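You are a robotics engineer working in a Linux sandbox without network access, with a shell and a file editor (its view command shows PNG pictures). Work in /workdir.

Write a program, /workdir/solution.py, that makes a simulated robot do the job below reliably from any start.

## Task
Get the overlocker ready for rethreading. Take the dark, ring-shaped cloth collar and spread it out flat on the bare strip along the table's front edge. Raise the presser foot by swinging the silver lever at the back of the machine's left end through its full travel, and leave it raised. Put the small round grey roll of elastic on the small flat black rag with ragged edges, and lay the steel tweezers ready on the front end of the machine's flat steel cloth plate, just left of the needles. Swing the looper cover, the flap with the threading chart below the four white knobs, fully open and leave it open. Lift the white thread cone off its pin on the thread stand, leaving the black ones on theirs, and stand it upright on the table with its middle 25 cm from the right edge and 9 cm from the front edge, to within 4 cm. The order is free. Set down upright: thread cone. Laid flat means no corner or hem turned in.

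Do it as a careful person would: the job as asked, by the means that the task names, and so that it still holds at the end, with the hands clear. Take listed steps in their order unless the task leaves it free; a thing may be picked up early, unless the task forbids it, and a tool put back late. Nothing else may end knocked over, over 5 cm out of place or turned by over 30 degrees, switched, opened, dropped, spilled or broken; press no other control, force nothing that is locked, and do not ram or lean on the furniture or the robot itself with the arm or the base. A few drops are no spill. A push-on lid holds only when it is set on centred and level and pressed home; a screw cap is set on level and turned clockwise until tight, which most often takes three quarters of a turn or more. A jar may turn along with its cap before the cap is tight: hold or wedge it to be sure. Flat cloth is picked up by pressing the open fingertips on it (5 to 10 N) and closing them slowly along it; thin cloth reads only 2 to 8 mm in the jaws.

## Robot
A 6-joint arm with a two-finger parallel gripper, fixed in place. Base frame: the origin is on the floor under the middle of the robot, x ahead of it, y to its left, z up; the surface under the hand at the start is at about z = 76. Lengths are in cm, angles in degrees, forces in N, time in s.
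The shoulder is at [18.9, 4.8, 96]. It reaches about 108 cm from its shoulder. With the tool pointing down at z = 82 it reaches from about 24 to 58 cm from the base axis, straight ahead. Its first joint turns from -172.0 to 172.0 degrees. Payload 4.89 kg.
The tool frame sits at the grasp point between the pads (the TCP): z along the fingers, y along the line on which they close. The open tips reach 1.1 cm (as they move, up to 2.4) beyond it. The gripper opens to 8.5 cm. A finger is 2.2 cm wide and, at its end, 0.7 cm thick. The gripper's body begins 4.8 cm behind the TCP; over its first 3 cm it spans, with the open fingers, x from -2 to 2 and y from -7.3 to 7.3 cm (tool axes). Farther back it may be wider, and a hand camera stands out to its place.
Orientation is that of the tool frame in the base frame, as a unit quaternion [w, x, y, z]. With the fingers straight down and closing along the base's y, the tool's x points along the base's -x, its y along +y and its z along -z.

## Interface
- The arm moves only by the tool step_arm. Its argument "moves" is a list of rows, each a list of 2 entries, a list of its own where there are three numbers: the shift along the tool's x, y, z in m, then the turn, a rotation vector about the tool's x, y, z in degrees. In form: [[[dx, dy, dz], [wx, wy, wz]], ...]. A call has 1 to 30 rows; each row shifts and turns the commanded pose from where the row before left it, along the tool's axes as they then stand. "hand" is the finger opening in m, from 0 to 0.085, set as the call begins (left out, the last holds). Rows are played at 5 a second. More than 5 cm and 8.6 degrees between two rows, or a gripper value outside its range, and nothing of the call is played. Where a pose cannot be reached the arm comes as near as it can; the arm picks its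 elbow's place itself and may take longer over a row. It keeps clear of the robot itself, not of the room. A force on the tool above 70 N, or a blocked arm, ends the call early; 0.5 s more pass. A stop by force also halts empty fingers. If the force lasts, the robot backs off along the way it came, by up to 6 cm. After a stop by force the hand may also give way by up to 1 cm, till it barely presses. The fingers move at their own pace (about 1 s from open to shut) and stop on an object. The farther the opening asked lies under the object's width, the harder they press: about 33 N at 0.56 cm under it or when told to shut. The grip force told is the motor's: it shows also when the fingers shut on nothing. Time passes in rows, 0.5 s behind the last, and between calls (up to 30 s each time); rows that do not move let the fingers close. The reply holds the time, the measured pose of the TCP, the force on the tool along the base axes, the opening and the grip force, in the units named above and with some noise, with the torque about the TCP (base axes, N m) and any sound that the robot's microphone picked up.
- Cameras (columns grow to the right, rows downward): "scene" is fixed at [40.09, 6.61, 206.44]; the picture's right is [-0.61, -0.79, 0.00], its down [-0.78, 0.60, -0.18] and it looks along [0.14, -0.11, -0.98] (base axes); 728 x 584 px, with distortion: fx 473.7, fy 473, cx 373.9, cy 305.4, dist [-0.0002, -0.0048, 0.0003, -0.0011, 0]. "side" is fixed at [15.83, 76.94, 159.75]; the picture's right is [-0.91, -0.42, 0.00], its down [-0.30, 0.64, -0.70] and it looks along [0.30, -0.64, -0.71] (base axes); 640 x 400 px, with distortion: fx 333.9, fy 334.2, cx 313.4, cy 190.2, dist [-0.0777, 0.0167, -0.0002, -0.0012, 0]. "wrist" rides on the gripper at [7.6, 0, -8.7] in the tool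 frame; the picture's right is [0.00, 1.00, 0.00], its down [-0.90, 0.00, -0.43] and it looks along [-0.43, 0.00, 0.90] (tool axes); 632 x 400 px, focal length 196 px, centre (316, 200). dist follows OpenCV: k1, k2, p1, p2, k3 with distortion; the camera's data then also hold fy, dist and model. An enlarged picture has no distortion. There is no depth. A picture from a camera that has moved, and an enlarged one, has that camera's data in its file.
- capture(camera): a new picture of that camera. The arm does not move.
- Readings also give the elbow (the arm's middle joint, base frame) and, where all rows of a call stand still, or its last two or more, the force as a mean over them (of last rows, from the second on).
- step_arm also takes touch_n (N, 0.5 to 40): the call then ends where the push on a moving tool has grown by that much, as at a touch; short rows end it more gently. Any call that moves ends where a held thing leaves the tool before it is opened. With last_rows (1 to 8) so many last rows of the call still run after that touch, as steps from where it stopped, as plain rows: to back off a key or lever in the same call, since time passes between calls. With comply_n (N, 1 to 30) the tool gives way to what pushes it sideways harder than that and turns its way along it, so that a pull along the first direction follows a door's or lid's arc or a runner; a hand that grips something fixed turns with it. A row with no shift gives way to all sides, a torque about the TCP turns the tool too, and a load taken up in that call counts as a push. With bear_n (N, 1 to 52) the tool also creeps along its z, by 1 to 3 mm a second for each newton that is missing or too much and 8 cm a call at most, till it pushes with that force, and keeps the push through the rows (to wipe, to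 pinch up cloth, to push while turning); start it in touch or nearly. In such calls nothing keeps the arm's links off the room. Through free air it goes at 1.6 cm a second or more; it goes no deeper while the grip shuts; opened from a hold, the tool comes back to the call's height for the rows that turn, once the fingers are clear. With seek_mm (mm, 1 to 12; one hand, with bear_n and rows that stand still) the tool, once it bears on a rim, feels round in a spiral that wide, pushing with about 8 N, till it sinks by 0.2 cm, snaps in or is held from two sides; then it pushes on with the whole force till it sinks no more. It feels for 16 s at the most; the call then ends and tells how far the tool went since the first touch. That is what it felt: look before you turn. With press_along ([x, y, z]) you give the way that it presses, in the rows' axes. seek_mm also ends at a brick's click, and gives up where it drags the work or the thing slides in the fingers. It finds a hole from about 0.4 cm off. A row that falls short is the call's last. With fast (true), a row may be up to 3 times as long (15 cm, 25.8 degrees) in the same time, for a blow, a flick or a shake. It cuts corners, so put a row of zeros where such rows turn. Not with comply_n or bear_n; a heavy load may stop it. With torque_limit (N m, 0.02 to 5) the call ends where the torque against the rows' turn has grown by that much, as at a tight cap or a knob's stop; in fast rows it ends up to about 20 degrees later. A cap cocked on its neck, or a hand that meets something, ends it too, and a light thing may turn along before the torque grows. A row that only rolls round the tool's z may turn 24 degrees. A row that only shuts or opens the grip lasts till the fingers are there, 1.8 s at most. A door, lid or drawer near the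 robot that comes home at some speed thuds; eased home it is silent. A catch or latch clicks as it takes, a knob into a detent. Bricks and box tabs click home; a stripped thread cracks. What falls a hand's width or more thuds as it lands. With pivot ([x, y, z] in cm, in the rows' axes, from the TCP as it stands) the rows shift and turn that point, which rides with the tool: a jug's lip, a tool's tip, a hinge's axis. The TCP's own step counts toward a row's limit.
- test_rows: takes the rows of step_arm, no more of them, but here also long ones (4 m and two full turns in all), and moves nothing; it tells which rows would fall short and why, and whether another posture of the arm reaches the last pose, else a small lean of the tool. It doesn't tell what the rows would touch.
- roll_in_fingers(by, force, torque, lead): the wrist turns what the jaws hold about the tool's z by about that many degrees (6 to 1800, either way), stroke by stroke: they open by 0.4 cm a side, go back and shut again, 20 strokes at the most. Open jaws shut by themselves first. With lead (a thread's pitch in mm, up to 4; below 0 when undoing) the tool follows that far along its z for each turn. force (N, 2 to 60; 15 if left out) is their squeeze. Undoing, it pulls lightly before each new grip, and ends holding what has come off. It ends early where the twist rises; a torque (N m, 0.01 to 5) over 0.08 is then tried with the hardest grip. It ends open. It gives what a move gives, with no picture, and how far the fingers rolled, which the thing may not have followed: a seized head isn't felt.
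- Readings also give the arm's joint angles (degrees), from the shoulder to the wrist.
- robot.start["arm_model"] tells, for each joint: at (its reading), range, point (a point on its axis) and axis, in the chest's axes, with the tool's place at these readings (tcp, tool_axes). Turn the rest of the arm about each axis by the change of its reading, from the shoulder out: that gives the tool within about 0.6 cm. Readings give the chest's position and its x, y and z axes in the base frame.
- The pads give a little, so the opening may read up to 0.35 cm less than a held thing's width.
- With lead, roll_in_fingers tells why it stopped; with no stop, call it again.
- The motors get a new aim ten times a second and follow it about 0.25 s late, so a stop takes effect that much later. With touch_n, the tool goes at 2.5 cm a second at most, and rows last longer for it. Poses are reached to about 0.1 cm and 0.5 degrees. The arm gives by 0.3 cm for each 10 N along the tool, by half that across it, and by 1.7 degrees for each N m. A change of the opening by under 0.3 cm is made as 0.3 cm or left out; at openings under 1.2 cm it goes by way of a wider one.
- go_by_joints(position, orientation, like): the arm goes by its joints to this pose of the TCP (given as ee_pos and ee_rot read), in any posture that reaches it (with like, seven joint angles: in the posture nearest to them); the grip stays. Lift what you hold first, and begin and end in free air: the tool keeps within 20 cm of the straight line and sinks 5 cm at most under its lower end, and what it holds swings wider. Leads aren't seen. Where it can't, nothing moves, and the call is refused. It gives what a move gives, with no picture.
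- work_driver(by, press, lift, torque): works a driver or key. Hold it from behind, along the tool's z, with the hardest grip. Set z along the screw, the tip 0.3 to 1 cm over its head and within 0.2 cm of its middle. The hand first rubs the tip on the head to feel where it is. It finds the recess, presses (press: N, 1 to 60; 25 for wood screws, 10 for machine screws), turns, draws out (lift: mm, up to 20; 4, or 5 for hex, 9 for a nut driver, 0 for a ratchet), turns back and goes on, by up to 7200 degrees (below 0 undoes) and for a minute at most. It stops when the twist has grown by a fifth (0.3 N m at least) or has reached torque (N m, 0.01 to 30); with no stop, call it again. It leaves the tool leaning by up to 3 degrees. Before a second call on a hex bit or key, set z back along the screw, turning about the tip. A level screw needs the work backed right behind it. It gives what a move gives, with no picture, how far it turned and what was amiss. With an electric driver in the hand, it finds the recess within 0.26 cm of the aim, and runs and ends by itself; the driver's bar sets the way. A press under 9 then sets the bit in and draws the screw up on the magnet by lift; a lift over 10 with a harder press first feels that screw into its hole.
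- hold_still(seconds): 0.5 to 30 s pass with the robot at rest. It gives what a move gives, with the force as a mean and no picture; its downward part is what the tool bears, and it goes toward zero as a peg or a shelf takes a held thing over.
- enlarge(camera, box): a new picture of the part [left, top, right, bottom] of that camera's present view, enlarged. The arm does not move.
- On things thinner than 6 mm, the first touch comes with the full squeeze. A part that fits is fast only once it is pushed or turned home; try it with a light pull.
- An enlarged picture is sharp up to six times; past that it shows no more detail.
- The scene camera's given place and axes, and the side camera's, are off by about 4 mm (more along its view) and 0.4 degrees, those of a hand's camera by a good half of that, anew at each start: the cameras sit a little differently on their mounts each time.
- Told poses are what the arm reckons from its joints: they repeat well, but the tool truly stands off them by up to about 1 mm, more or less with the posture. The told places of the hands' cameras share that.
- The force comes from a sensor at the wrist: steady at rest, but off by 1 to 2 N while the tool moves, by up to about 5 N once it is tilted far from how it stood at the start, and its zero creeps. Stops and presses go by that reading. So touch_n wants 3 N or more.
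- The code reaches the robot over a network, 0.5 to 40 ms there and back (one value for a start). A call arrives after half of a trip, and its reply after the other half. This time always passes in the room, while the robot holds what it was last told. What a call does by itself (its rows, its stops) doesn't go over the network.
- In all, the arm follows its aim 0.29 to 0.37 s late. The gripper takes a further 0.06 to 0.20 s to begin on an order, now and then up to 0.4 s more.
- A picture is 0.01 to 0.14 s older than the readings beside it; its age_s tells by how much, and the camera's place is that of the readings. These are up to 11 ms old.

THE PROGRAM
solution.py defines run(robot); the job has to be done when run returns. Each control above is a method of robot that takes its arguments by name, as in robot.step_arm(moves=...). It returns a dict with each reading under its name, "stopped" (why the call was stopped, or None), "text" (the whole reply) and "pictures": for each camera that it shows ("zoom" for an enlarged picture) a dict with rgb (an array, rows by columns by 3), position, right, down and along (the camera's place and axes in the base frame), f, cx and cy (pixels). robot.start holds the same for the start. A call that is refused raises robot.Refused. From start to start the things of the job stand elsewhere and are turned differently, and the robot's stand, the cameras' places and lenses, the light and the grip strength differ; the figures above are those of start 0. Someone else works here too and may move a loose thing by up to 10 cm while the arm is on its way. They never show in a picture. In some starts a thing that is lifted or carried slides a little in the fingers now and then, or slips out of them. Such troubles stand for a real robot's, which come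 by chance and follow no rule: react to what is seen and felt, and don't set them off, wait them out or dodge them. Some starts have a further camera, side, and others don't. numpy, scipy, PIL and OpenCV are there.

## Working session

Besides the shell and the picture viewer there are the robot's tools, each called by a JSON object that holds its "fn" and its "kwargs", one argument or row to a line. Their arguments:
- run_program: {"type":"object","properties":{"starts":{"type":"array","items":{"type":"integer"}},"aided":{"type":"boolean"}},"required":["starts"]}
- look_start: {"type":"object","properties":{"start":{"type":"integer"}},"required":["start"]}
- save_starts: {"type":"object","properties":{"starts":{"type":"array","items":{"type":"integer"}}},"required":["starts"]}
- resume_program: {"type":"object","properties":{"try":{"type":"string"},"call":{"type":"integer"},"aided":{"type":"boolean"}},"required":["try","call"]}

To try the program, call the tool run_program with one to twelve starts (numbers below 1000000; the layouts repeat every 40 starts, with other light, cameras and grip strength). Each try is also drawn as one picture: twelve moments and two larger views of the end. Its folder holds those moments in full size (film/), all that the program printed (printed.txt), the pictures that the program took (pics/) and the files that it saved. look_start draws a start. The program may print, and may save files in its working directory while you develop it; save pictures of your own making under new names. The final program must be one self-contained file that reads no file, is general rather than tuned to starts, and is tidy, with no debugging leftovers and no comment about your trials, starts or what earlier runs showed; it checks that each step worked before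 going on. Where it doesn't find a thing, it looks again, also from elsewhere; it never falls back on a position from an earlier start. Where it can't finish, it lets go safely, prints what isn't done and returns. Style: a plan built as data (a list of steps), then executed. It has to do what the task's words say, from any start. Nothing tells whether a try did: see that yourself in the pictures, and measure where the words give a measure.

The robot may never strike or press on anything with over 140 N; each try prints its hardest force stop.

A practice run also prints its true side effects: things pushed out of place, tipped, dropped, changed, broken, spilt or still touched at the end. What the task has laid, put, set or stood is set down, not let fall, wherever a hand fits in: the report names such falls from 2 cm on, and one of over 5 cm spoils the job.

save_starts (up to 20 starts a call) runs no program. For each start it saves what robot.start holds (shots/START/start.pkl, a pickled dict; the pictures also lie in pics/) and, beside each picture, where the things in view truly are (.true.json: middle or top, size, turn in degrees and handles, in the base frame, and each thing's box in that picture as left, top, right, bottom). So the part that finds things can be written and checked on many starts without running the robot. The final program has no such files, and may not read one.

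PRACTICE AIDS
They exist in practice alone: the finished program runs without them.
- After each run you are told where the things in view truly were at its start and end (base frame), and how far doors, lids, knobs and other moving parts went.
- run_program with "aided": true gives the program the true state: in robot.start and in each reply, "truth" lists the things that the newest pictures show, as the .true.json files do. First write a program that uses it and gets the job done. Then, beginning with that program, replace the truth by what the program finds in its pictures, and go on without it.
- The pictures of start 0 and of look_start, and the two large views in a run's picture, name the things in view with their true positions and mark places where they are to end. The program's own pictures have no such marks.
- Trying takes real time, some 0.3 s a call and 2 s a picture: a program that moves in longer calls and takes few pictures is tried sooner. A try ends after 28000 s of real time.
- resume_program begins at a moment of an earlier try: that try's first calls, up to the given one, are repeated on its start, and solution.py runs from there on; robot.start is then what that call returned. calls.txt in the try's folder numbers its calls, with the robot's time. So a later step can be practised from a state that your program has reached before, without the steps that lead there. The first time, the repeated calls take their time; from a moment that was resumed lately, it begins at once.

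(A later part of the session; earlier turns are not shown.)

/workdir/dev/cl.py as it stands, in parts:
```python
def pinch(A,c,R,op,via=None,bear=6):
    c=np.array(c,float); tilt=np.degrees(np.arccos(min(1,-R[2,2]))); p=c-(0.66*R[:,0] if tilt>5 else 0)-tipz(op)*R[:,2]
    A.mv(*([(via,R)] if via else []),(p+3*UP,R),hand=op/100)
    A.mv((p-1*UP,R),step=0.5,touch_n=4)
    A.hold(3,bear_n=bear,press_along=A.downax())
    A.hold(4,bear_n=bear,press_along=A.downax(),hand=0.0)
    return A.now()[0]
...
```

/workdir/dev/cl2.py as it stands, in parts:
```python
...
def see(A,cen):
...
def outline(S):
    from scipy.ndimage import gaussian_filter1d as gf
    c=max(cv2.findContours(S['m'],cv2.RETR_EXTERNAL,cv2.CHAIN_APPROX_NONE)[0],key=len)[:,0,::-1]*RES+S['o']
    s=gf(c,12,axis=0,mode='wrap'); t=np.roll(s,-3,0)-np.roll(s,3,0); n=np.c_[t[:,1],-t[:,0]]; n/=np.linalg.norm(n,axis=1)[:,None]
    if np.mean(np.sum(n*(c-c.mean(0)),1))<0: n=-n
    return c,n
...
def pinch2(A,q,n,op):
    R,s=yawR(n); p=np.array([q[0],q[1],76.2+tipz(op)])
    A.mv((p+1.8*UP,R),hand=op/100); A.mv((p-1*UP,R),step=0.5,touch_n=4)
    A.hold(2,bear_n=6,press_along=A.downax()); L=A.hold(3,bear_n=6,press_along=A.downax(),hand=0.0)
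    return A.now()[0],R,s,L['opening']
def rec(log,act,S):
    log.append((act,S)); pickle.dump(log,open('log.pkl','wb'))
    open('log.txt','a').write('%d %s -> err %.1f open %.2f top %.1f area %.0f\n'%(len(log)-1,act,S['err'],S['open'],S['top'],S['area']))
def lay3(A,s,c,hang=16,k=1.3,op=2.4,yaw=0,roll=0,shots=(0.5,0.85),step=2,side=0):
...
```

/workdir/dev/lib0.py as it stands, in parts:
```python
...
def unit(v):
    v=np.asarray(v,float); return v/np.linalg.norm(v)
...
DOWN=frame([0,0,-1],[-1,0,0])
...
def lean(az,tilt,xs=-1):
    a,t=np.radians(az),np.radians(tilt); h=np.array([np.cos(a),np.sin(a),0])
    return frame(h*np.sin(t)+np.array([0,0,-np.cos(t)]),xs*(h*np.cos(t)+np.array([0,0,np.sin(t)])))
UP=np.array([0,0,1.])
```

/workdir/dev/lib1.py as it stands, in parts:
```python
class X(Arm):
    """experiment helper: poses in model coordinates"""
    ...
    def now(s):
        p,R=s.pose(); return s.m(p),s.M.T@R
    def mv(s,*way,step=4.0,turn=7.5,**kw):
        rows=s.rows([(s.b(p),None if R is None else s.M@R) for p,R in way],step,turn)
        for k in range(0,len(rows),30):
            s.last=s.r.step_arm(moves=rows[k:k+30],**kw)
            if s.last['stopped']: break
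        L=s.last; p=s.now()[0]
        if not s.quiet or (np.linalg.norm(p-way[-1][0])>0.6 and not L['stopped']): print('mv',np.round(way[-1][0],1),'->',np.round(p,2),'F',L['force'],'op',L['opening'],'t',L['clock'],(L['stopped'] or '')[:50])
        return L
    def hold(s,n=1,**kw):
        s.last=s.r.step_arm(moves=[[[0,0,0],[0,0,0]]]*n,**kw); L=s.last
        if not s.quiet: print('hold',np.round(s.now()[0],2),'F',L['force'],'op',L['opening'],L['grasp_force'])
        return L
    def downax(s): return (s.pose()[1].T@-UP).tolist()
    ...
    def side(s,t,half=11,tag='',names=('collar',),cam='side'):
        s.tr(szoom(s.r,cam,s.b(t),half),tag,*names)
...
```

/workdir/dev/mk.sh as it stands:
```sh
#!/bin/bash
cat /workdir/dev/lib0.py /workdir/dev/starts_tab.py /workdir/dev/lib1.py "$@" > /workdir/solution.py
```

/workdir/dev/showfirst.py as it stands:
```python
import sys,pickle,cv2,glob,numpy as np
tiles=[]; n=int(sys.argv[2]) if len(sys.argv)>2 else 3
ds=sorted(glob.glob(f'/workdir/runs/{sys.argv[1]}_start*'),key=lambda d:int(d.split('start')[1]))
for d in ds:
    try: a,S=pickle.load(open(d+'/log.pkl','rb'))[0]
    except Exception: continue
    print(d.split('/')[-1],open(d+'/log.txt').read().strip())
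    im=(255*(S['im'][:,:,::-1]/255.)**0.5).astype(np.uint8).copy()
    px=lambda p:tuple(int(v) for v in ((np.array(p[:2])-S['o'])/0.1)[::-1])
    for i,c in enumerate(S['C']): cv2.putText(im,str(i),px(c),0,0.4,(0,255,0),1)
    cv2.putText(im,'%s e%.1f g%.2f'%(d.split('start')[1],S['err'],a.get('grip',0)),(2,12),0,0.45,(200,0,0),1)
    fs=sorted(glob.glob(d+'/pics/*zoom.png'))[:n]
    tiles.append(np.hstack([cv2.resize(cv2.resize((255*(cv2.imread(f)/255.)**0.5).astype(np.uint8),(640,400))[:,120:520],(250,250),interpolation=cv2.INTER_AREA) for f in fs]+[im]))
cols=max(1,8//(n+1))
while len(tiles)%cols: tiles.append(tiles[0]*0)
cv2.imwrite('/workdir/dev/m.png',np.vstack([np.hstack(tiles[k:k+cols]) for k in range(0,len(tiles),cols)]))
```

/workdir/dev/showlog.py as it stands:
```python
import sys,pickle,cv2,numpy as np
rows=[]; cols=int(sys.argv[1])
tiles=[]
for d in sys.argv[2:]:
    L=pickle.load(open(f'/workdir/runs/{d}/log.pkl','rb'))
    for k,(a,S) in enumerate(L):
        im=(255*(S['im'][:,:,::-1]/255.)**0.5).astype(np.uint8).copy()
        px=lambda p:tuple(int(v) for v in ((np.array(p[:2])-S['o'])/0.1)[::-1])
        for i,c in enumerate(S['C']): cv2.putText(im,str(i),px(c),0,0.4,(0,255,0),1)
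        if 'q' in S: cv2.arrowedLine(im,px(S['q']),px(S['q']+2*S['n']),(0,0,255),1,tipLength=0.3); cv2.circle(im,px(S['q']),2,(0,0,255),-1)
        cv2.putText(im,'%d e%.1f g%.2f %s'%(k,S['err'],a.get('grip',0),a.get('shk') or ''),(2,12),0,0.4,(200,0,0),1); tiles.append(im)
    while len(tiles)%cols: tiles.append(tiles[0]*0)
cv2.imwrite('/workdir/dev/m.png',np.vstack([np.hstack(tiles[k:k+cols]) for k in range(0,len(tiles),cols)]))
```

View /workdir/dev/m2.png

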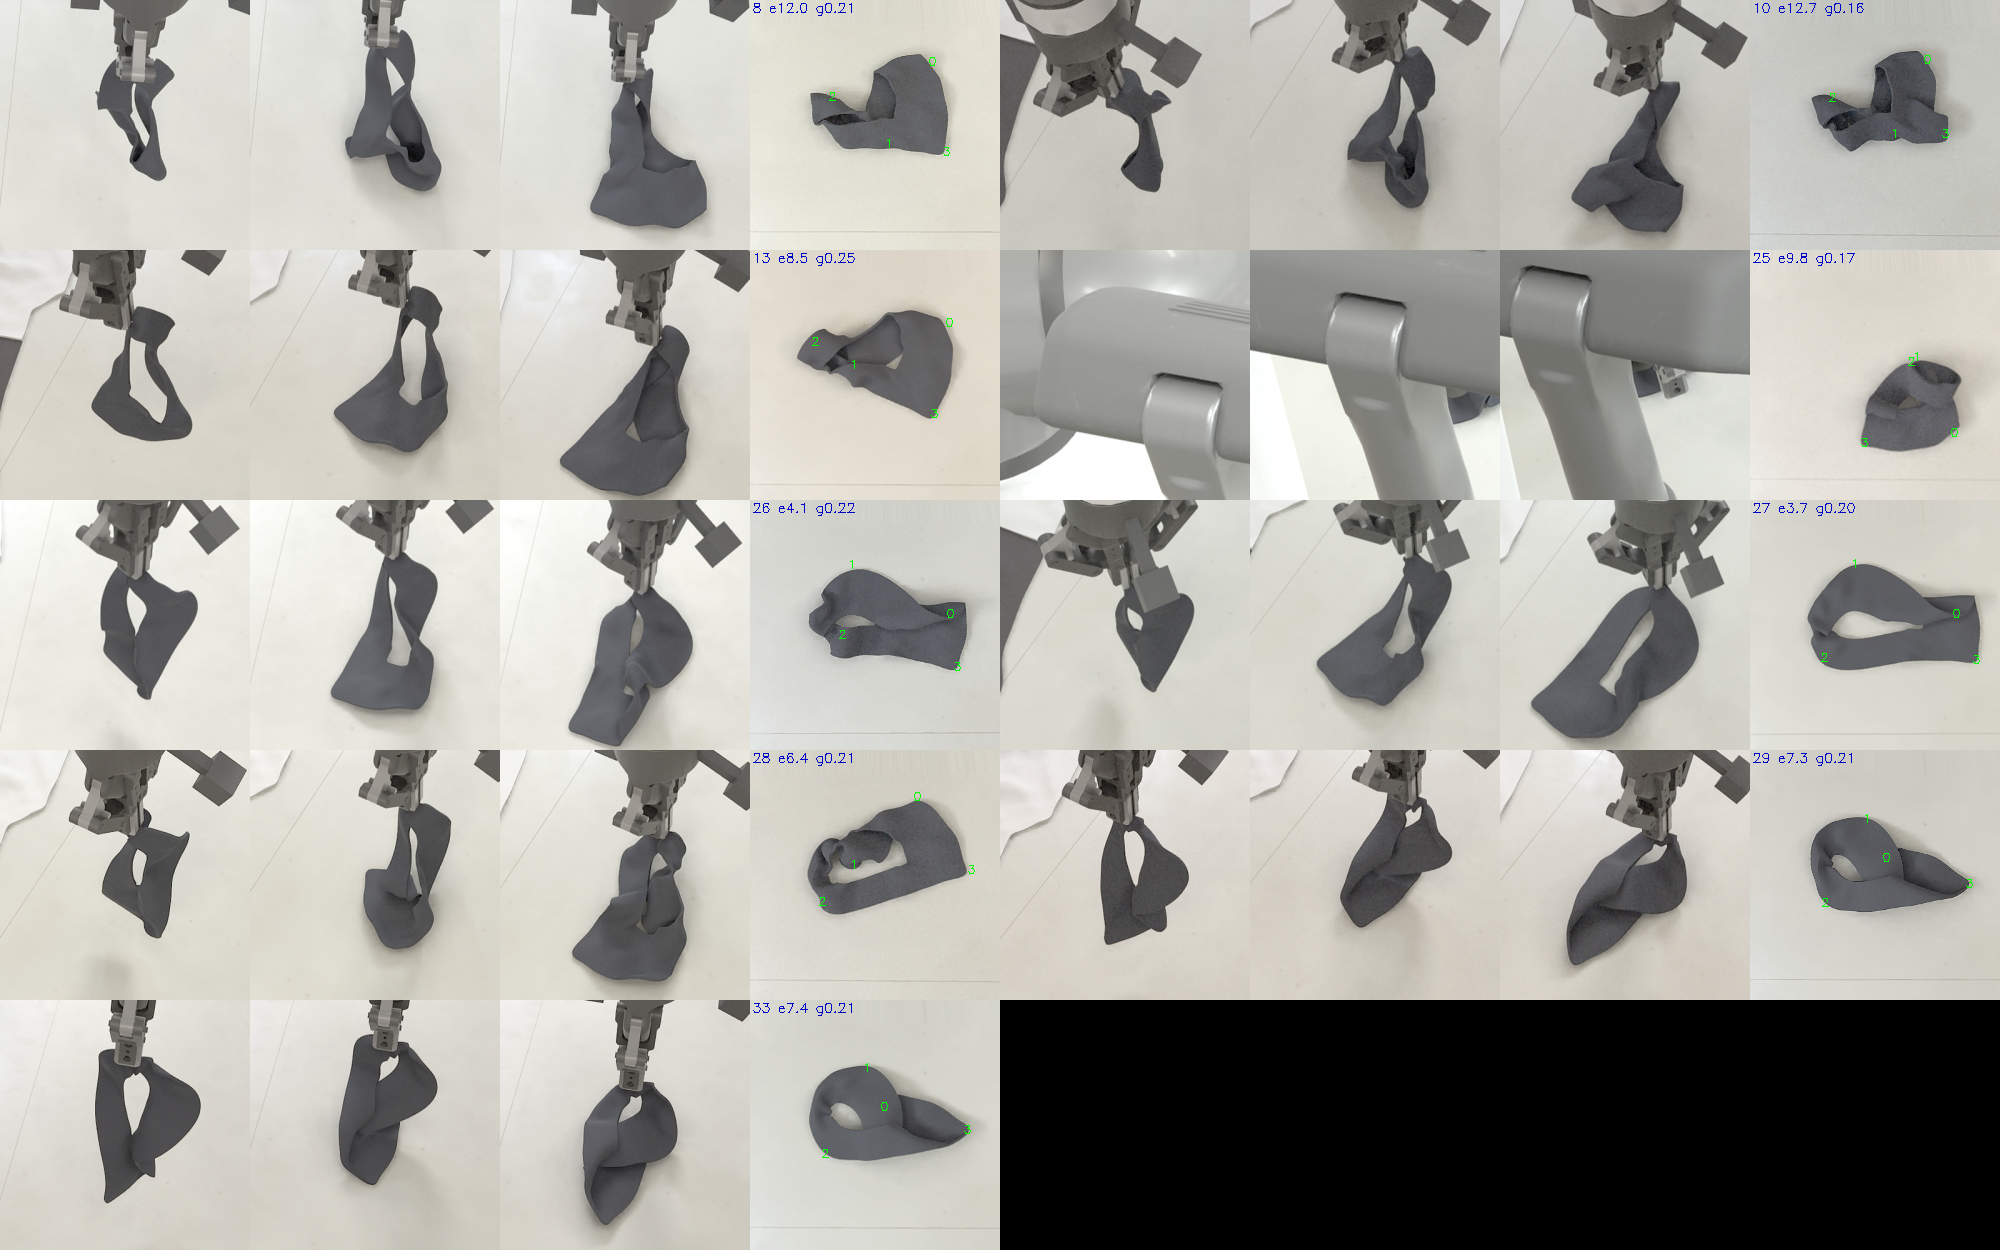

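View /workdir/dev/m.png

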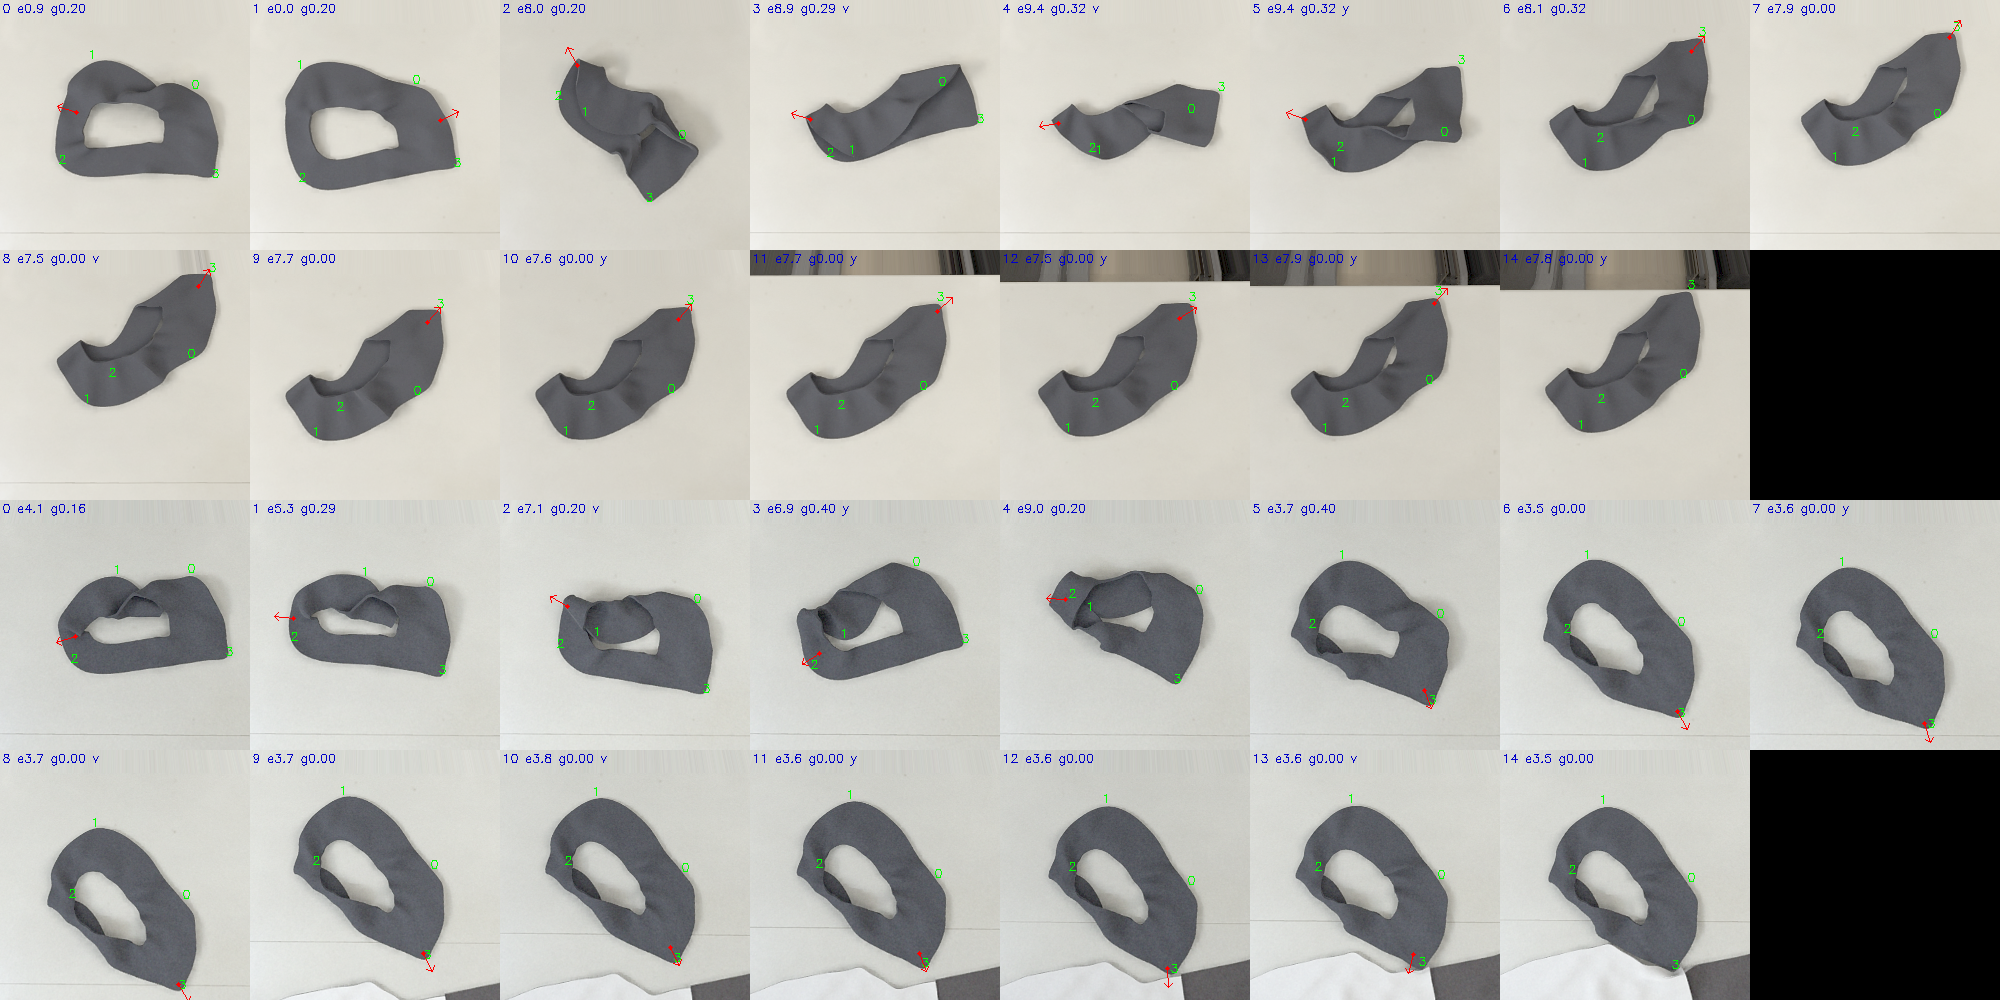

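```bash
cd /workdir; cat > dev/e13.py <<'EOF'
V={8:('flip',-6.3,2.4),10:('flip',-7.2,2.2),13:('low',-6.3,2.4),26:('low',-7.2,2.2),27:('mid',-6.3,2.4),28:('flip',-6.3,3.4)}
def setdown(A,op):
    p,R=A.now(); A.mv((p-2*UP,R),step=0.4,touch_n=4)
    A.hold(3,bear_n=4,press_along=A.downax(),hand=op/100)
    A.mv((A.now()[0]+4*UP,R),step=2)
def run(robot):
    A=X(robot); A.quiet=True; A.tr=lambda *a:None; log=[]; kind,y,op=V[A.id]; c=[38,22]; rng=np.random.default_rng(A.id)
    A.mv(([45,-5,112],DOWN))
    R=lean(0,30); p=pinch(A,[62.6,y,82.6],R,op,[50,-5,98]); g=A.last['opening']
    if kind=='flip':
        A.mv((p+[-1,1,5],R),(p+[-5,3,13],R),step=1.5)
        lay3(A,1,c,16,1.3,op)
    else:
        h=3 if kind=='low' else 6
        A.mv((p+[-0.5,0,h],R),(p+[-10,0,h],R),step=1.5); A.side(p+[-8,4,-3])
        A.mv(([35,-6,85+h],DOWN),step=1.5); A.side([36,-2,80])
        A.mv(([41,-9,83],DOWN),step=1); A.side([40,-4,79])
        A.mv(([45,-12,79.6],DOWN),step=1); setdown(A,op); c=[43,-6]
    S=see(A,c); rec(log,dict(v=V[A.id],grip=g),S); c=[38,22]
    for it in range(7):
        P,N=outline(S); C=S['C'][:,:2]; t=(C[1]+C[2])/2+2*unit(C[1]+C[2]-C[0]-C[3]); i=np.argmin(np.linalg.norm(P-t,axis=1))
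        q=P[i]-N[i]*1.5; p,R,s,g=pinch2(A,q,N[i],2.4); n=np.r_[N[i],0]; S['q']=q; S['n']=N[i]
        flip=-1 if it%4!=3 else 1
        if g<0.05: A.mv((p+4*UP,R))
        else:
            A.mv((p-n*1+UP*6,R),(p-n*3+UP*19,R),step=3); lay3(A,s*flip,c,16,1.3,2.4,shots=())
        S=see(A,c if g>=0.05 else S['mid']); rec(log,dict(shk='flip' if flip<0 else '',grip=g),S)
EOF
dev/mk.sh dev/cl.py dev/cl2.py dev/e13.py
```

```text
(no output)
```

{"fn": "run_program", "kwargs": {
  "starts": [8,10,13,26,27,28],
  "aided": true
}}

```text
start 8: the program ran to its end; ended at 197 s after 118 calls; force stops 0; side effects: none; picture: runs/019_start8/film.png
truly, at the start (base frame, cm): collar middle [63.3, 8.1, 80.2], its own corners [[61.8, 10.7, 76.1], [60.1, 3.6, 77.1], [66.8, 3.4, 82.6], [68.8, 12.5, 76.3]], 67% lying open; sewing table front top [35.5, 1.0, 76.0], turned -90.0 degrees; foot lifter lever middle [83.0, 4.8, 95.0], turned to -0.0 degrees (shut 0.0, open 40.0); elastic roll middle [53.0, -22.9, 76.6], turned 179.0 degrees; rag middle [60.3, -37.3, 76.2], its own corners [[58.2, -28.6, 76.1], [55.4, -43.9, 76.2], [66.0, -44.8, 76.1], [64.4, -30.1, 76.1]], 100% lying open; tweezers middle [45.7, -18.7, 76.4], turned 61.0 degrees; cloth plate top [66.0, 3.0, 82.5], turned -90.0 degrees; looper cover middle [66.7, -13.3, 84.5], turned to -0.0 degrees (shut 0.0, open 80.0); part-used thread cone middle [78.2, -47.4, 98.4], turned -30.0 degrees; lamp head middle [65.2, -2.2, 108.6], turned to 0.0 degrees (shut -50.0, open 50.0); foot pressure screw middle [75.8, -1.0, 100.6], turned to 0.0 degrees (shut -180.0, open 180.0)
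truly, at the end (base frame, cm): collar middle [38.3, 29.3, 76.8], its own corners [[43.0, 31.7, 78.6], [41.0, 23.3, 77.2], [37.3, 26.3, 76.4], [39.0, 38.1, 76.7]], 70% lying open; sewing table front top [35.5, 1.0, 76.0], turned -90.0 degrees; foot lifter lever middle [83.0, 4.8, 95.0], turned to -0.0 degrees (shut 0.0, open 40.0); elastic roll middle [53.0, -22.9, 76.6], turned 179.0 degrees; rag middle [60.3, -37.3, 76.2], its own corners [[58.2, -28.6, 76.1], [55.4, -43.9, 76.2], [66.0, -44.8, 76.1], [64.4, -30.1, 76.1]], 100% lying open; tweezers middle [45.7, -18.7, 76.4], turned 61.0 degrees; cloth plate top [66.0, 3.0, 82.5], turned -90.0 degrees; looper cover middle [66.7, -13.3, 84.5], turned to -0.0 degrees (shut 0.0, open 80.0); part-used thread cone middle [78.2, -47.4, 98.4], turned -30.0 degrees; shirt front piece middle [66.5, 28.0, 76.3], its own corners [[54.1, 39.9, 76.3], [57.5, 16.8, 76.3], [83.1, 21.8, 76.1], [72.7, 37.2, 76.5]], 100% lying open; lamp head middle [65.2, -2.2, 108.6], turned to 0.0 degrees (shut -50.0, open 50.0); needle bar middle [69.1, -1.6, 87.6], slid to 0.0 (shut 0.0, open 2.0)
truly, parts that move: foot lifter lever turns from 0 (shut) to 40 (open) degrees: -0 at the start, -0 to -0 on the way, -0 at the end; looper cover turns from 0 (shut) to 80 (open) degrees: -0 at the start, -0 to -0 on the way, -0 at the end; lamp head turns from -50 (shut) to 50 (open) degrees: 0 at the start, 0 to 0 on the way, 0 at the end; foot pressure screw turns from -180 (shut) to 180 (open) degrees: 0 at the start, 0 to 0 on the way, 0 at the end; left needle tension knob turns from -120 (shut) to 120 (open) degrees: 0 at the start, 0 to 0 on the way, 0 at the end; right needle tension knob turns from -120 (shut) to 120 (open) degrees: 0 at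 the start, 0 to 0 on the way, 0 at the end; needle bar slides from 0 (shut) to 20 (open) mm: 0 at the start, 0 to 0 on the way, 0 at the end; upper looper tension knob turns from -120 (shut) to 120 (open) degrees: 0 at the start, 0 to 0 on the way, 0 at the end

start 10: the program ran to its end; ended at 179 s after 111 calls; force stops 0; side effects: none; picture: runs/019_start10/film.png
truly, at the start (base frame, cm): collar middle [63.3, 8.1, 80.2], its own corners [[61.8, 10.7, 76.1], [60.1, 3.6, 77.1], [66.8, 3.4, 82.6], [68.8, 12.4, 76.3]], 67% lying open; sewing table front top [35.5, 1.0, 76.0], turned -90.0 degrees; foot lifter lever middle [83.0, 4.8, 95.0], turned to -0.0 degrees (shut 0.0, open 40.0); elastic roll middle [46.5, -11.4, 76.6], turned -48.0 degrees; rag middle [60.2, -37.3, 76.2], its own corners [[58.2, -28.6, 76.1], [55.3, -43.9, 76.2], [65.9, -44.8, 76.1], [64.4, -30.1, 76.1]], 100% lying open; tweezers middle [57.2, -17.4, 76.4], turned -82.0 degrees; cloth plate top [66.0, 3.0, 82.5], turned -90.0 degrees; looper cover middle [66.7, -13.4, 84.5], turned to -0.0 degrees (shut 0.0, open 80.0); part-used thread cone middle [78.2, -47.4, 98.4], turned -30.0 degrees; lamp head middle [65.2, -2.2, 108.6], turned to 0.0 degrees (shut -50.0, open 50.0); foot pressure screw middle [75.8, -1.0, 100.6], turned to 0.0 degrees (shut -180.0, open 180.0); left needle tension knob middle [65.8, -9.9, 93.7], turned to 0.0 degrees (shut -120.0, open 120.0)
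truly, at the end (base frame, cm): collar middle [39.4, 30.7, 76.6], its own corners [[39.2, 37.7, 76.1], [40.4, 29.7, 76.1], [37.0, 24.8, 77.4], [47.5, 34.2, 76.1]], 91% lying open; sewing table front top [35.5, 1.0, 76.0], turned -90.0 degrees; foot lifter lever middle [83.0, 4.8, 95.0], turned to -0.0 degrees (shut 0.0, open 40.0); elastic roll middle [46.5, -11.4, 76.6], turned -48.0 degrees; rag middle [60.2, -37.3, 76.2], its own corners [[58.2, -28.6, 76.1], [55.3, -43.9, 76.2], [65.9, -44.8, 76.1], [64.4, -30.1, 76.1]], 100% lying open; tweezers middle [57.2, -17.4, 76.4], turned -82.0 degrees; cloth plate top [66.0, 3.0, 82.5], turned -90.0 degrees; looper cover middle [66.7, -13.4, 84.5], turned to -0.0 degrees (shut 0.0, open 80.0); part-used thread cone middle [78.2, -47.4, 98.4], turned -30.0 degrees; shirt front piece middle [66.5, 28.0, 76.3], its own corners [[54.1, 39.9, 76.3], [57.5, 16.7, 76.3], [83.1, 21.7, 76.1], [72.7, 37.2, 76.5]], 100% lying open; lamp head middle [65.2, -2.2, 108.6], turned to 0.0 degrees (shut -50.0, open 50.0); needle bar middle [69.1, -1.6, 87.6], slid to 0.0 (shut 0.0, open 2.0)
truly, parts that move: foot lifter lever turns from 0 (shut) to 40 (open) degrees: -0 at the start, -0 to -0 on the way, -0 at the end; looper cover turns from 0 (shut) to 80 (open) degrees: -0 at the start, -0 to -0 on the way, -0 at the end; lamp head turns from -50 (shut) to 50 (open) degrees: 0 at the start, 0 to 0 on the way, 0 at the end; foot pressure screw turns from -180 (shut) to 180 (open) degrees: 0 at the start, 0 to 0 on the way, 0 at the end; left needle tension knob turns from -120 (shut) to 120 (open) degrees: 0 at the start, 0 to 0 on the way, 0 at the end; right needle tension knob turns from -120 (shut) to 120 (open) degrees: 0 at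 the start, 0 to 0 on the way, 0 at the end; needle bar slides from 0 (shut) to 20 (open) mm: 0 at the start, 0 to 0 on the way, 0 at the end; upper looper tension knob turns from -120 (shut) to 120 (open) degrees: 0 at the start, 0 to 0 on the way, 0 at the end

start 13: the program ran to its end; ended at 196 s after 115 calls; force stops 0; side effects: none; picture: runs/019_start13/film.png
truly, at the start (base frame, cm): collar middle [63.3, 8.1, 80.2], its own corners [[61.8, 10.7, 76.1], [60.1, 3.6, 77.1], [66.8, 3.4, 82.6], [68.8, 12.4, 76.3]], 67% lying open; sewing table front top [35.5, 1.0, 76.0], turned -90.0 degrees; foot lifter lever middle [83.0, 4.8, 95.0], turned to -0.0 degrees (shut 0.0, open 40.0); elastic roll middle [52.3, -15.0, 76.6], turned -13.0 degrees; rag middle [60.2, -37.3, 76.2], its own corners [[58.2, -28.6, 76.1], [55.3, -43.9, 76.2], [65.9, -44.8, 76.1], [64.4, -30.1, 76.1]], 100% lying open; tweezers middle [40.8, -11.6, 76.4], turned 130.0 degrees; cloth plate top [66.0, 3.0, 82.5], turned -90.0 degrees; looper cover middle [66.7, -13.4, 84.5], turned to -0.0 degrees (shut 0.0, open 80.0); part-used thread cone middle [78.2, -47.4, 98.4], turned -30.0 degrees
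truly, at the end (base frame, cm): collar middle [41.0, 31.0, 76.5], its own corners [[36.3, 34.6, 76.1], [37.8, 23.2, 76.8], [39.8, 29.7, 77.6], [42.7, 41.3, 76.1]], 99% lying open; sewing table front top [35.5, 1.0, 76.0], turned -90.0 degrees; foot lifter lever middle [83.0, 4.8, 95.0], turned to -0.0 degrees (shut 0.0, open 40.0); elastic roll middle [52.3, -15.0, 76.6], turned -13.0 degrees; rag middle [60.2, -37.3, 76.2], its own corners [[58.2, -28.6, 76.1], [55.3, -43.9, 76.2], [65.9, -44.8, 76.1], [64.4, -30.1, 76.1]], 100% lying open; tweezers middle [40.8, -11.6, 76.4], turned 130.0 degrees; cloth plate top [66.0, 3.0, 82.5], turned -90.0 degrees; looper cover middle [66.7, -13.4, 84.5], turned to -0.0 degrees (shut 0.0, open 80.0); part-used thread cone middle [78.2, -47.4, 98.4], turned -30.0 degrees; shirt front piece middle [66.5, 28.0, 76.3], its own corners [[54.1, 39.9, 76.3], [57.5, 16.7, 76.3], [83.1, 21.7, 76.1], [72.7, 37.2, 76.5]], 100% lying open; lamp head middle [65.2, -2.2, 108.6], turned to 0.0 degrees (shut -50.0, open 50.0); needle bar middle [69.1, -1.6, 87.6], slid to 0.0 (shut 0.0, open 2.0)
truly, parts that move: foot lifter lever turns from 0 (shut) to 40 (open) degrees: -0 at the start, -0 to -0 on the way, -0 at the end; looper cover turns from 0 (shut) to 80 (open) degrees: -0 at the start, -0 to -0 on the way, -0 at the end; lamp head turns from -50 (shut) to 50 (open) degrees: 0 at the start, 0 to 0 on the way, 0 at the end; left needle tension knob turns from -120 (shut) to 120 (open) degrees: 0 at the start, 0 to 0 on the way, 0 at the end; right needle tension knob turns from -120 (shut) to 120 (open) degrees: 0 at the start, 0 to 0 on the way, 0 at the end; foot pressure screw turns from -180 (shut) to 180 (open) degrees: 0 at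 the start, 0 to 0 on the way, 0 at the end; needle bar slides from 0 (shut) to 20 (open) mm: 0 at the start, 0 to 0 on the way, 0 at the end; upper looper tension knob turns from -120 (shut) to 120 (open) degrees: 0 at the start, 0 to 0 on the way, 0 at the end

start 26: the program crashed; ended at 26 s after 17 calls; force stops 0; side effects: none; picture: runs/019_start26/film.png
truly, at the start (base frame, cm): collar middle [63.3, 8.1, 80.2], its own corners [[61.8, 10.7, 76.1], [60.1, 3.6, 77.1], [66.8, 3.4, 82.6], [68.8, 12.4, 76.3]], 67% lying open; sewing table front top [35.5, 1.0, 76.0], turned -90.0 degrees; foot lifter lever middle [83.0, 4.8, 95.0], turned to -0.0 degrees (shut 0.0, open 40.0); elastic roll middle [42.1, -17.8, 76.6], turned -127.0 degrees; rag middle [60.2, -37.3, 76.2], its own corners [[58.2, -28.6, 76.1], [55.3, -43.9, 76.2], [65.9, -44.8, 76.1], [64.4, -30.1, 76.1]], 100% lying open; tweezers middle [57.2, -17.4, 76.4], turned -82.0 degrees; cloth plate top [66.0, 3.0, 82.5], turned -90.0 degrees; looper cover middle [66.7, -13.4, 84.5], turned to -0.0 degrees (shut 0.0, open 80.0); part-used thread cone middle [78.2, -47.4, 98.4], turned -30.0 degrees; machine thread middle [70.8, -28.5, 106.5]; needle magnet middle [70.4, -26.5, 98.8], turned -70.0 degrees; lower looper tension knob middle [65.8, -19.5, 93.7], turned to 0.0 degrees (shut -120.0, open 120.0); machine thread middle [74.2, -25.7, 106.5]; upper looper tension knob middle [65.8, -16.3, 93.7], turned to 0.0 degrees (shut -120.0, open 120.0); right needle tension knob middle [65.8, -13.1, 93.7], turned to 0.0 degrees (shut -120.0, open 120.0)
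truly, at the end (base frame, cm): collar middle [63.1, 7.3, 80.1], its own corners [[61.8, 10.7, 76.1], [60.7, 2.1, 77.3], [66.9, 3.4, 82.6], [68.0, 12.2, 76.3]], 57% lying open; sewing table front top [35.5, 1.0, 76.0], turned -90.0 degrees; foot lifter lever middle [83.0, 4.8, 95.0], turned to -0.0 degrees (shut 0.0, open 40.0); elastic roll middle [42.1, -17.8, 76.6], turned -127.0 degrees; rag middle [60.2, -37.3, 76.2], its own corners [[58.2, -28.6, 76.1], [55.3, -43.9, 76.2], [65.9, -44.8, 76.1], [64.4, -30.1, 76.1]], 100% lying open; tweezers middle [57.2, -17.4, 76.4], turned -82.0 degrees; cloth plate top [66.0, 3.0, 82.5], turned -90.0 degrees; looper cover middle [66.7, -13.4, 84.5], turned to -0.0 degrees (shut 0.0, open 80.0); part-used thread cone middle [78.2, -47.4, 98.4], turned -30.0 degrees; lamp head middle [65.2, -2.2, 108.6], turned to 0.0 degrees (shut -50.0, open 50.0); left needle tension knob middle [65.8, -9.9, 93.7], turned to 0.0 degrees (shut -120.0, open 120.0); needle bar middle [69.1, -1.6, 87.6], slid to 0.0 (shut 0.0, open 2.0); right needle tension knob middle [65.8, -13.1, 93.7], turned to 0.0 degrees (shut -120.0, open 120.0); cloth trimming middle [62.2, -6.8, 76.6]; cloth trimming middle [63.0, -6.8, 76.6]; upper looper tension knob middle [65.8, -16.3, 93.7], turned to 0.0 degrees (shut -120.0, open 120.0)
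truly, parts that move: foot lifter lever turns from 0 (shut) to 40 (open) degrees: -0 at the start, -0 to -0 on the way, -0 at the end; looper cover turns from 0 (shut) to 80 (open) degrees: -0 at the start, -0 to -0 on the way, -0 at the end; lower looper tension knob turns from -120 (shut) to 120 (open) degrees: 0 at the start, 0 to 0 on the way, 0 at the end; upper looper tension knob turns from -120 (shut) to 120 (open) degrees: 0 at the start, 0 to 0 on the way, 0 at the end; right needle tension knob turns from -120 (shut) to 120 (open) degrees: 0 at the start, 0 to 0 on the way, 0 at the end; lamp head turns from -50 (shut) to 50 (open) degrees: 0 at the start, 0 to 0 on the way, 0 at the end; left needle tension knob turns from -120 (shut) to 120 (open) degrees: 0 at the start, 0 to 0 on the way, 0 at the end; foot pressure screw turns from -180 (shut) to 180 (open) degrees: 0 at the start, 0 to 0 on the way, 0 at the end
Traceback (most recent call last):
  File "solution.py", line 211, in run
    S=see(A,c); rec(log,dict(v=V[A.id],grip=g),S); c=[38,22]
  File "solution.py", line 142, in see
    n,lab,st,ce=cv2.connectedComponentsWithStats(m); i=1+np.argmax(st[1:,4]); m=(lab==i).astype(np.uint8)
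                                                         ~~~~~~~~~^^^^^^^^^^
ValueError: attempt to get argmax of an empty sequence

start 27: the program ran to its end; ended at 194 s after 115 calls; force stops 0; side effects: none; picture: runs/019_start27/film.png
truly, at the start (base frame, cm): collar middle [63.3, 8.1, 80.2], its own corners [[61.8, 10.7, 76.1], [60.1, 3.6, 77.1], [66.8, 3.4, 82.6], [68.8, 12.4, 76.3]], 67% lying open; sewing table front top [35.5, 1.0, 76.0], turned -90.0 degrees; foot lifter lever middle [83.0, 4.8, 95.0], turned to -0.0 degrees (shut 0.0, open 40.0); elastic roll middle [53.9, -23.2, 76.6], turned 123.0 degrees; rag middle [60.2, -37.3, 76.2], its own corners [[58.2, -28.6, 76.1], [55.3, -43.9, 76.2], [65.9, -44.8, 76.1], [64.4, -30.1, 76.1]], 100% lying open; tweezers middle [44.0, -22.6, 76.4], turned -71.0 degrees; cloth plate top [66.0, 3.0, 82.5], turned -90.0 degrees; looper cover middle [66.7, -13.4, 84.5], turned to -0.0 degrees (shut 0.0, open 80.0); part-used thread cone middle [78.2, -47.4, 98.4], turned -30.0 degrees; machine thread middle [70.8, -28.5, 106.5]; needle magnet middle [70.4, -26.5, 98.8], turned -70.0 degrees; machine thread middle [74.2, -25.7, 106.5]; lower looper tension knob middle [65.8, -19.5, 93.7], turned to 0.0 degrees (shut -120.0, open 120.0); upper looper tension knob middle [65.8, -16.3, 93.7], turned to 0.0 degrees (shut -120.0, open 120.0); lamp head middle [65.2, -2.2, 108.6], turned to 0.0 degrees (shut -50.0, open 50.0); right needle tension knob middle [65.8, -13.1, 93.7], turned to 0.0 degrees (shut -120.0, open 120.0)
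truly, at the end (base frame, cm): collar middle [37.7, 30.0, 76.5], its own corners [[31.9, 32.6, 76.1], [34.2, 28.3, 76.7], [43.0, 26.6, 76.1], [37.1, 40.1, 76.1]], 92% lying open; sewing table front top [35.5, 1.0, 76.0], turned -90.0 degrees; foot lifter lever middle [83.0, 4.8, 95.0], turned to -0.0 degrees (shut 0.0, open 40.0); elastic roll middle [53.9, -23.2, 76.6], turned 123.0 degrees; rag middle [60.2, -37.3, 76.2], its own corners [[58.2, -28.6, 76.1], [55.3, -43.9, 76.2], [65.9, -44.8, 76.1], [64.4, -30.1, 76.1]], 100% lying open; tweezers middle [44.0, -22.6, 76.4], turned -71.0 degrees; cloth plate top [66.0, 3.0, 82.5], turned -90.0 degrees; looper cover middle [66.7, -13.4, 84.5], turned to -0.0 degrees (shut 0.0, open 80.0); part-used thread cone middle [78.2, -47.4, 98.4], turned -30.0 degrees; shirt front piece middle [66.5, 28.0, 76.3], its own corners [[54.1, 39.9, 76.3], [57.5, 16.7, 76.3], [83.1, 21.7, 76.1], [72.7, 37.2, 76.5]], 100% lying open; lamp head middle [65.2, -2.2, 108.6], turned to 0.0 degrees (shut -50.0, open 50.0); needle bar middle [69.1, -1.6, 87.6], slid to 0.0 (shut 0.0, open 2.0)
truly, parts that move: foot lifter lever turns from 0 (shut) to 40 (open) degrees: -0 at the start, -0 to -0 on the way, -0 at the end; looper cover turns from 0 (shut) to 80 (open) degrees: -0 at the start, -0 to -0 on the way, -0 at the end; lower looper tension knob turns from -120 (shut) to 120 (open) degrees: 0 at the start, 0 to 0 on the way, 0 at the end; upper looper tension knob turns from -120 (shut) to 120 (open) degrees: 0 at the start, 0 to 0 on the way, 0 at the end; lamp head turns from -50 (shut) to 50 (open) degrees: 0 at the start, 0 to 0 on the way, 0 at the end; right needle tension knob turns from -120 (shut) to 120 (open) degrees: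 0 at the start, 0 to 0 on the way, 0 at the end; left needle tension knob turns from -120 (shut) to 120 (open) degrees: 0 at the start, 0 to 0 on the way, 0 at the end; foot pressure screw turns from -180 (shut) to 180 (open) degrees: 0 at the start, 0 to 0 on the way, 0 at the end

start 28: the program ran to its end; ended at 195 s after 111 calls; force stops 0; side effects: none; picture: runs/019_start28/film.png
truly, at the start (base frame, cm): collar middle [63.3, 8.1, 80.2], its own corners [[61.8, 10.7, 76.1], [60.1, 3.6, 77.1], [66.8, 3.4, 82.6], [68.8, 12.4, 76.3]], 67% lying open; sewing table front top [35.5, 1.0, 76.0], turned -90.0 degrees; foot lifter lever middle [83.0, 4.8, 95.0], turned to -0.0 degrees (shut 0.0, open 40.0); elastic roll middle [45.7, -16.0, 76.6], turned 14.0 degrees; rag middle [60.2, -37.3, 76.2], its own corners [[58.2, -28.6, 76.1], [55.3, -43.9, 76.2], [65.9, -44.8, 76.1], [64.4, -30.1, 76.1]], 100% lying open; tweezers middle [57.2, -17.4, 76.4], turned -82.0 degrees; cloth plate top [66.0, 3.0, 82.5], turned -90.0 degrees; looper cover middle [66.7, -13.4, 84.5], turned to -0.0 degrees (shut 0.0, open 80.0); part-used thread cone middle [78.2, -47.4, 98.4], turned -30.0 degrees; lamp head middle [65.2, -2.2, 108.6], turned to 0.0 degrees (shut -50.0, open 50.0); foot pressure screw middle [75.8, -1.0, 100.6], turned to 0.0 degrees (shut -180.0, open 180.0); lamp neck middle [74.7, -13.2, 105.2], turned to 0.0 degrees (shut -25.0, open 70.0); left needle tension knob middle [65.8, -9.9, 93.7], turned to 0.0 degrees (shut -120.0, open 120.0); oil plug middle [77.4, -10.5, 99.6], turned -90.0 degrees; needle bar middle [69.1, -1.6, 87.6], slid to 0.0 (shut 0.0, open 2.0); right needle tension knob middle [65.8, -13.1, 93.7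], turned to 0.0 degrees (shut -120.0, open 120.0)
truly, at the end (base frame, cm): collar middle [37.5, 29.8, 76.5], its own corners [[36.3, 36.3, 77.6], [31.6, 27.2, 76.7], [41.0, 23.6, 76.9], [41.5, 38.8, 76.1]], 94% lying open; sewing table front top [35.5, 1.0, 76.0], turned -90.0 degrees; foot lifter lever middle [83.0, 4.8, 95.0], turned to -0.0 degrees (shut 0.0, open 40.0); elastic roll middle [45.7, -16.0, 76.6], turned 14.0 degrees; rag middle [60.2, -37.3, 76.2], its own corners [[58.2, -28.6, 76.1], [55.3, -43.9, 76.2], [65.9, -44.8, 76.1], [64.4, -30.1, 76.1]], 100% lying open; tweezers middle [57.2, -17.4, 76.4], turned -82.0 degrees; cloth plate top [66.0, 3.0, 82.5], turned -90.0 degrees; looper cover middle [66.7, -13.4, 84.5], turned to -0.0 degrees (shut 0.0, open 80.0); part-used thread cone middle [78.2, -47.4, 98.4], turned -30.0 degrees; shirt front piece middle [66.5, 28.0, 76.3], its own corners [[54.1, 39.9, 76.3], [57.5, 16.7, 76.3], [83.1, 21.7, 76.1], [72.7, 37.2, 76.5]], 100% lying open; lamp head middle [65.2, -2.2, 108.6], turned to 0.0 degrees (shut -50.0, open 50.0); needle bar middle [69.1, -1.6, 87.6], slid to 0.0 (shut 0.0, open 2.0)
truly, parts that move: foot lifter lever turns from 0 (shut) to 40 (open) degrees: -0 at the start, -0 to -0 on the way, -0 at the end; looper cover turns from 0 (shut) to 80 (open) degrees: -0 at the start, -0 to -0 on the way, -0 at the end; lamp head turns from -50 (shut) to 50 (open) degrees: 0 at the start, 0 to 0 on the way, 0 at the end; foot pressure screw turns from -180 (shut) to 180 (open) degrees: 0 at the start, 0 to 0 on the way, 0 at the end; lamp neck turns from -25 (shut) to 70 (open) degrees: 0 at the start, 0 to 0 on the way, 0 at the end; left needle tension knob turns from -120 (shut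) to 120 (open) degrees: 0 at the start, 0 to 0 on the way, 0 at the end; needle bar slides from 0 (shut) to 20 (open) mm: 0 at the start, 0 to 0 on the way, 0 at the end; right needle tension knob turns from -120 (shut) to 120 (open) degrees: 0 at the start, 0 to 0 on the way, 0 at the end
```

```bash
cd /workdir; python dev/showfirst.py 019 3; cp dev/m.png dev/m2.png; python dev/showlog.py 8 019_start8 019_start10 019_start13 019_start27 019_start28
```

```text
019_start8 0 {'v': ('flip', -6.3, 2.4), 'grip': 0.23} -> err 8.1 open 0.78 top 79.5 area 96
1 {'shk': 'flip', 'grip': 0.44} -> err 10.3 open 0.74 top 79.0 area 93
2 {'shk': 'flip', 'grip': 0.31} -> err 10.1 open 0.65 top 78.9 area 83
3 {'shk': 'flip', 'grip': 0.36} -> err 7.1 open 0.75 top 78.6 area 92
4 {'shk': '', 'grip': 0.47} -> err 5.8 open 0.82 top 78.1 area 100
5 {'shk': 'flip', 'grip': 0.36} -> err 5.4 open 0.70 top 79.0 area 82
6 {'shk': 'flip', 'grip': 0.47} -> err 4.6 open 0.88 top 78.4 area 102
7 {'shk': 'flip', 'grip': 0.36} -> err 6.8 open 0.70 top 78.8 area 83
019_start10 0 {'v': ('flip', -7.2, 2.2), 'grip': 0.2} -> err 8.2 open 0.88 top 79.2 area 108
1 {'shk': 'flip', 'grip': 0.0} -> err 7.4 open 0.96 top 78.3 area 117
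2 {'shk': 'flip', 'grip': 0.32} -> err 7.2 open 0.96 top 78.0 area 117
3 {'shk': 'flip', 'grip': 0.4} -> err 8.0 open 0.79 top 79.0 area 99
4 {'shk': '', 'grip': 0.53} -> err 7.3 open 0.96 top 78.3 area 117
5 {'shk': 'flip', 'grip': 0.29} -> err 13.6 open 0.61 top 78.5 area 70
6 {'shk': 'flip', 'grip': 0.24} -> err 9.3 open 0.94 top 78.4 area 115
7 {'shk': 'flip', 'grip': 0.29} -> err 9.4 open 0.91 top 78.0 area 108
019_start13 0 {'v': ('low', -6.3, 2.4), 'grip': 0.19} -> err 10.0 open 0.77 top 79.6 area 93
1 {'shk': 'flip', 'grip': 0.25} -> err 0.2 open 1.00 top 78.2 area 131
2 {'shk': 'flip', 'grip': 0.4} -> err 0.3 open 1.00 top 77.8 area 131
3 {'shk': 'flip', 'grip': 0.31} -> err 0.4 open 1.00 top 78.4 area 130
4 {'shk': '', 'grip': 0.28} -> err 0.3 open 1.00 top 77.9 area 130
5 {'shk': 'flip', 'grip': 0.28} -> err 0.2 open 1.00 top 77.4 area 133
6 {'shk': 'flip', 'grip': 0.4} -> err 7.6 open 0.93 top 78.4 area 112
7 {'shk': 'flip', 'grip': 0.31} -> err 8.8 open 0.99 top 77.7 area 123
019_start27 0 {'v': ('mid', -6.3, 2.4), 'grip': 0.2} -> err 11.9 open 0.82 top 79.4 area 105
1 {'shk': 'flip', 'grip': 0.28} -> err 6.2 open 0.87 top 78.6 area 109
2 {'shk': 'flip', 'grip': 0.25} -> err 1.4 open 0.96 top 78.8 area 118
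3 {'shk': 'flip', 'grip': 0.25} -> err 3.3 open 1.00 top 78.1 area 125
4 {'shk': '', 'grip': 0.28} -> err 4.5 open 1.00 top 78.2 area 128
5 {'shk': 'flip', 'grip': 0.4} -> err 3.2 open 1.00 top 78.6 area 125
6 {'shk': 'flip', 'grip': 0.35} -> err 2.9 open 1.00 top 78.6 area 129
7 {'shk': 'flip', 'grip': 0.45} -> err 6.6 open 0.92 top 77.9 area 115
019_start28 0 {'v': ('flip', -6.3, 3.4), 'grip': 0.32} -> err 6.6 open 1.00 top 78.8 area 119
1 {'shk': 'flip', 'grip': 0.0} -> err 6.9 open 1.00 top 78.5 area 120
2 {'shk': 'flip', 'grip': 0.15} -> err 9.7 open 0.94 top 78.1 area 112
3 {'shk': 'flip', 'grip': 0.4} -> err 5.5 open 0.92 top 79.0 area 103
4 {'shk': '', 'grip': 0.44} -> err 0.8 open 1.00 top 78.4 area 124
5 {'shk': 'flip', 'grip': 0.32} -> err 2.6 open 0.96 top 78.7 area 107
6 {'shk': 'flip', 'grip': 0.36} -> err 3.8 open 0.82 top 78.9 area 89
7 {'shk': 'flip', 'grip': 0.51} -> err 3.1 open 0.94 top 78.6 area 104
```

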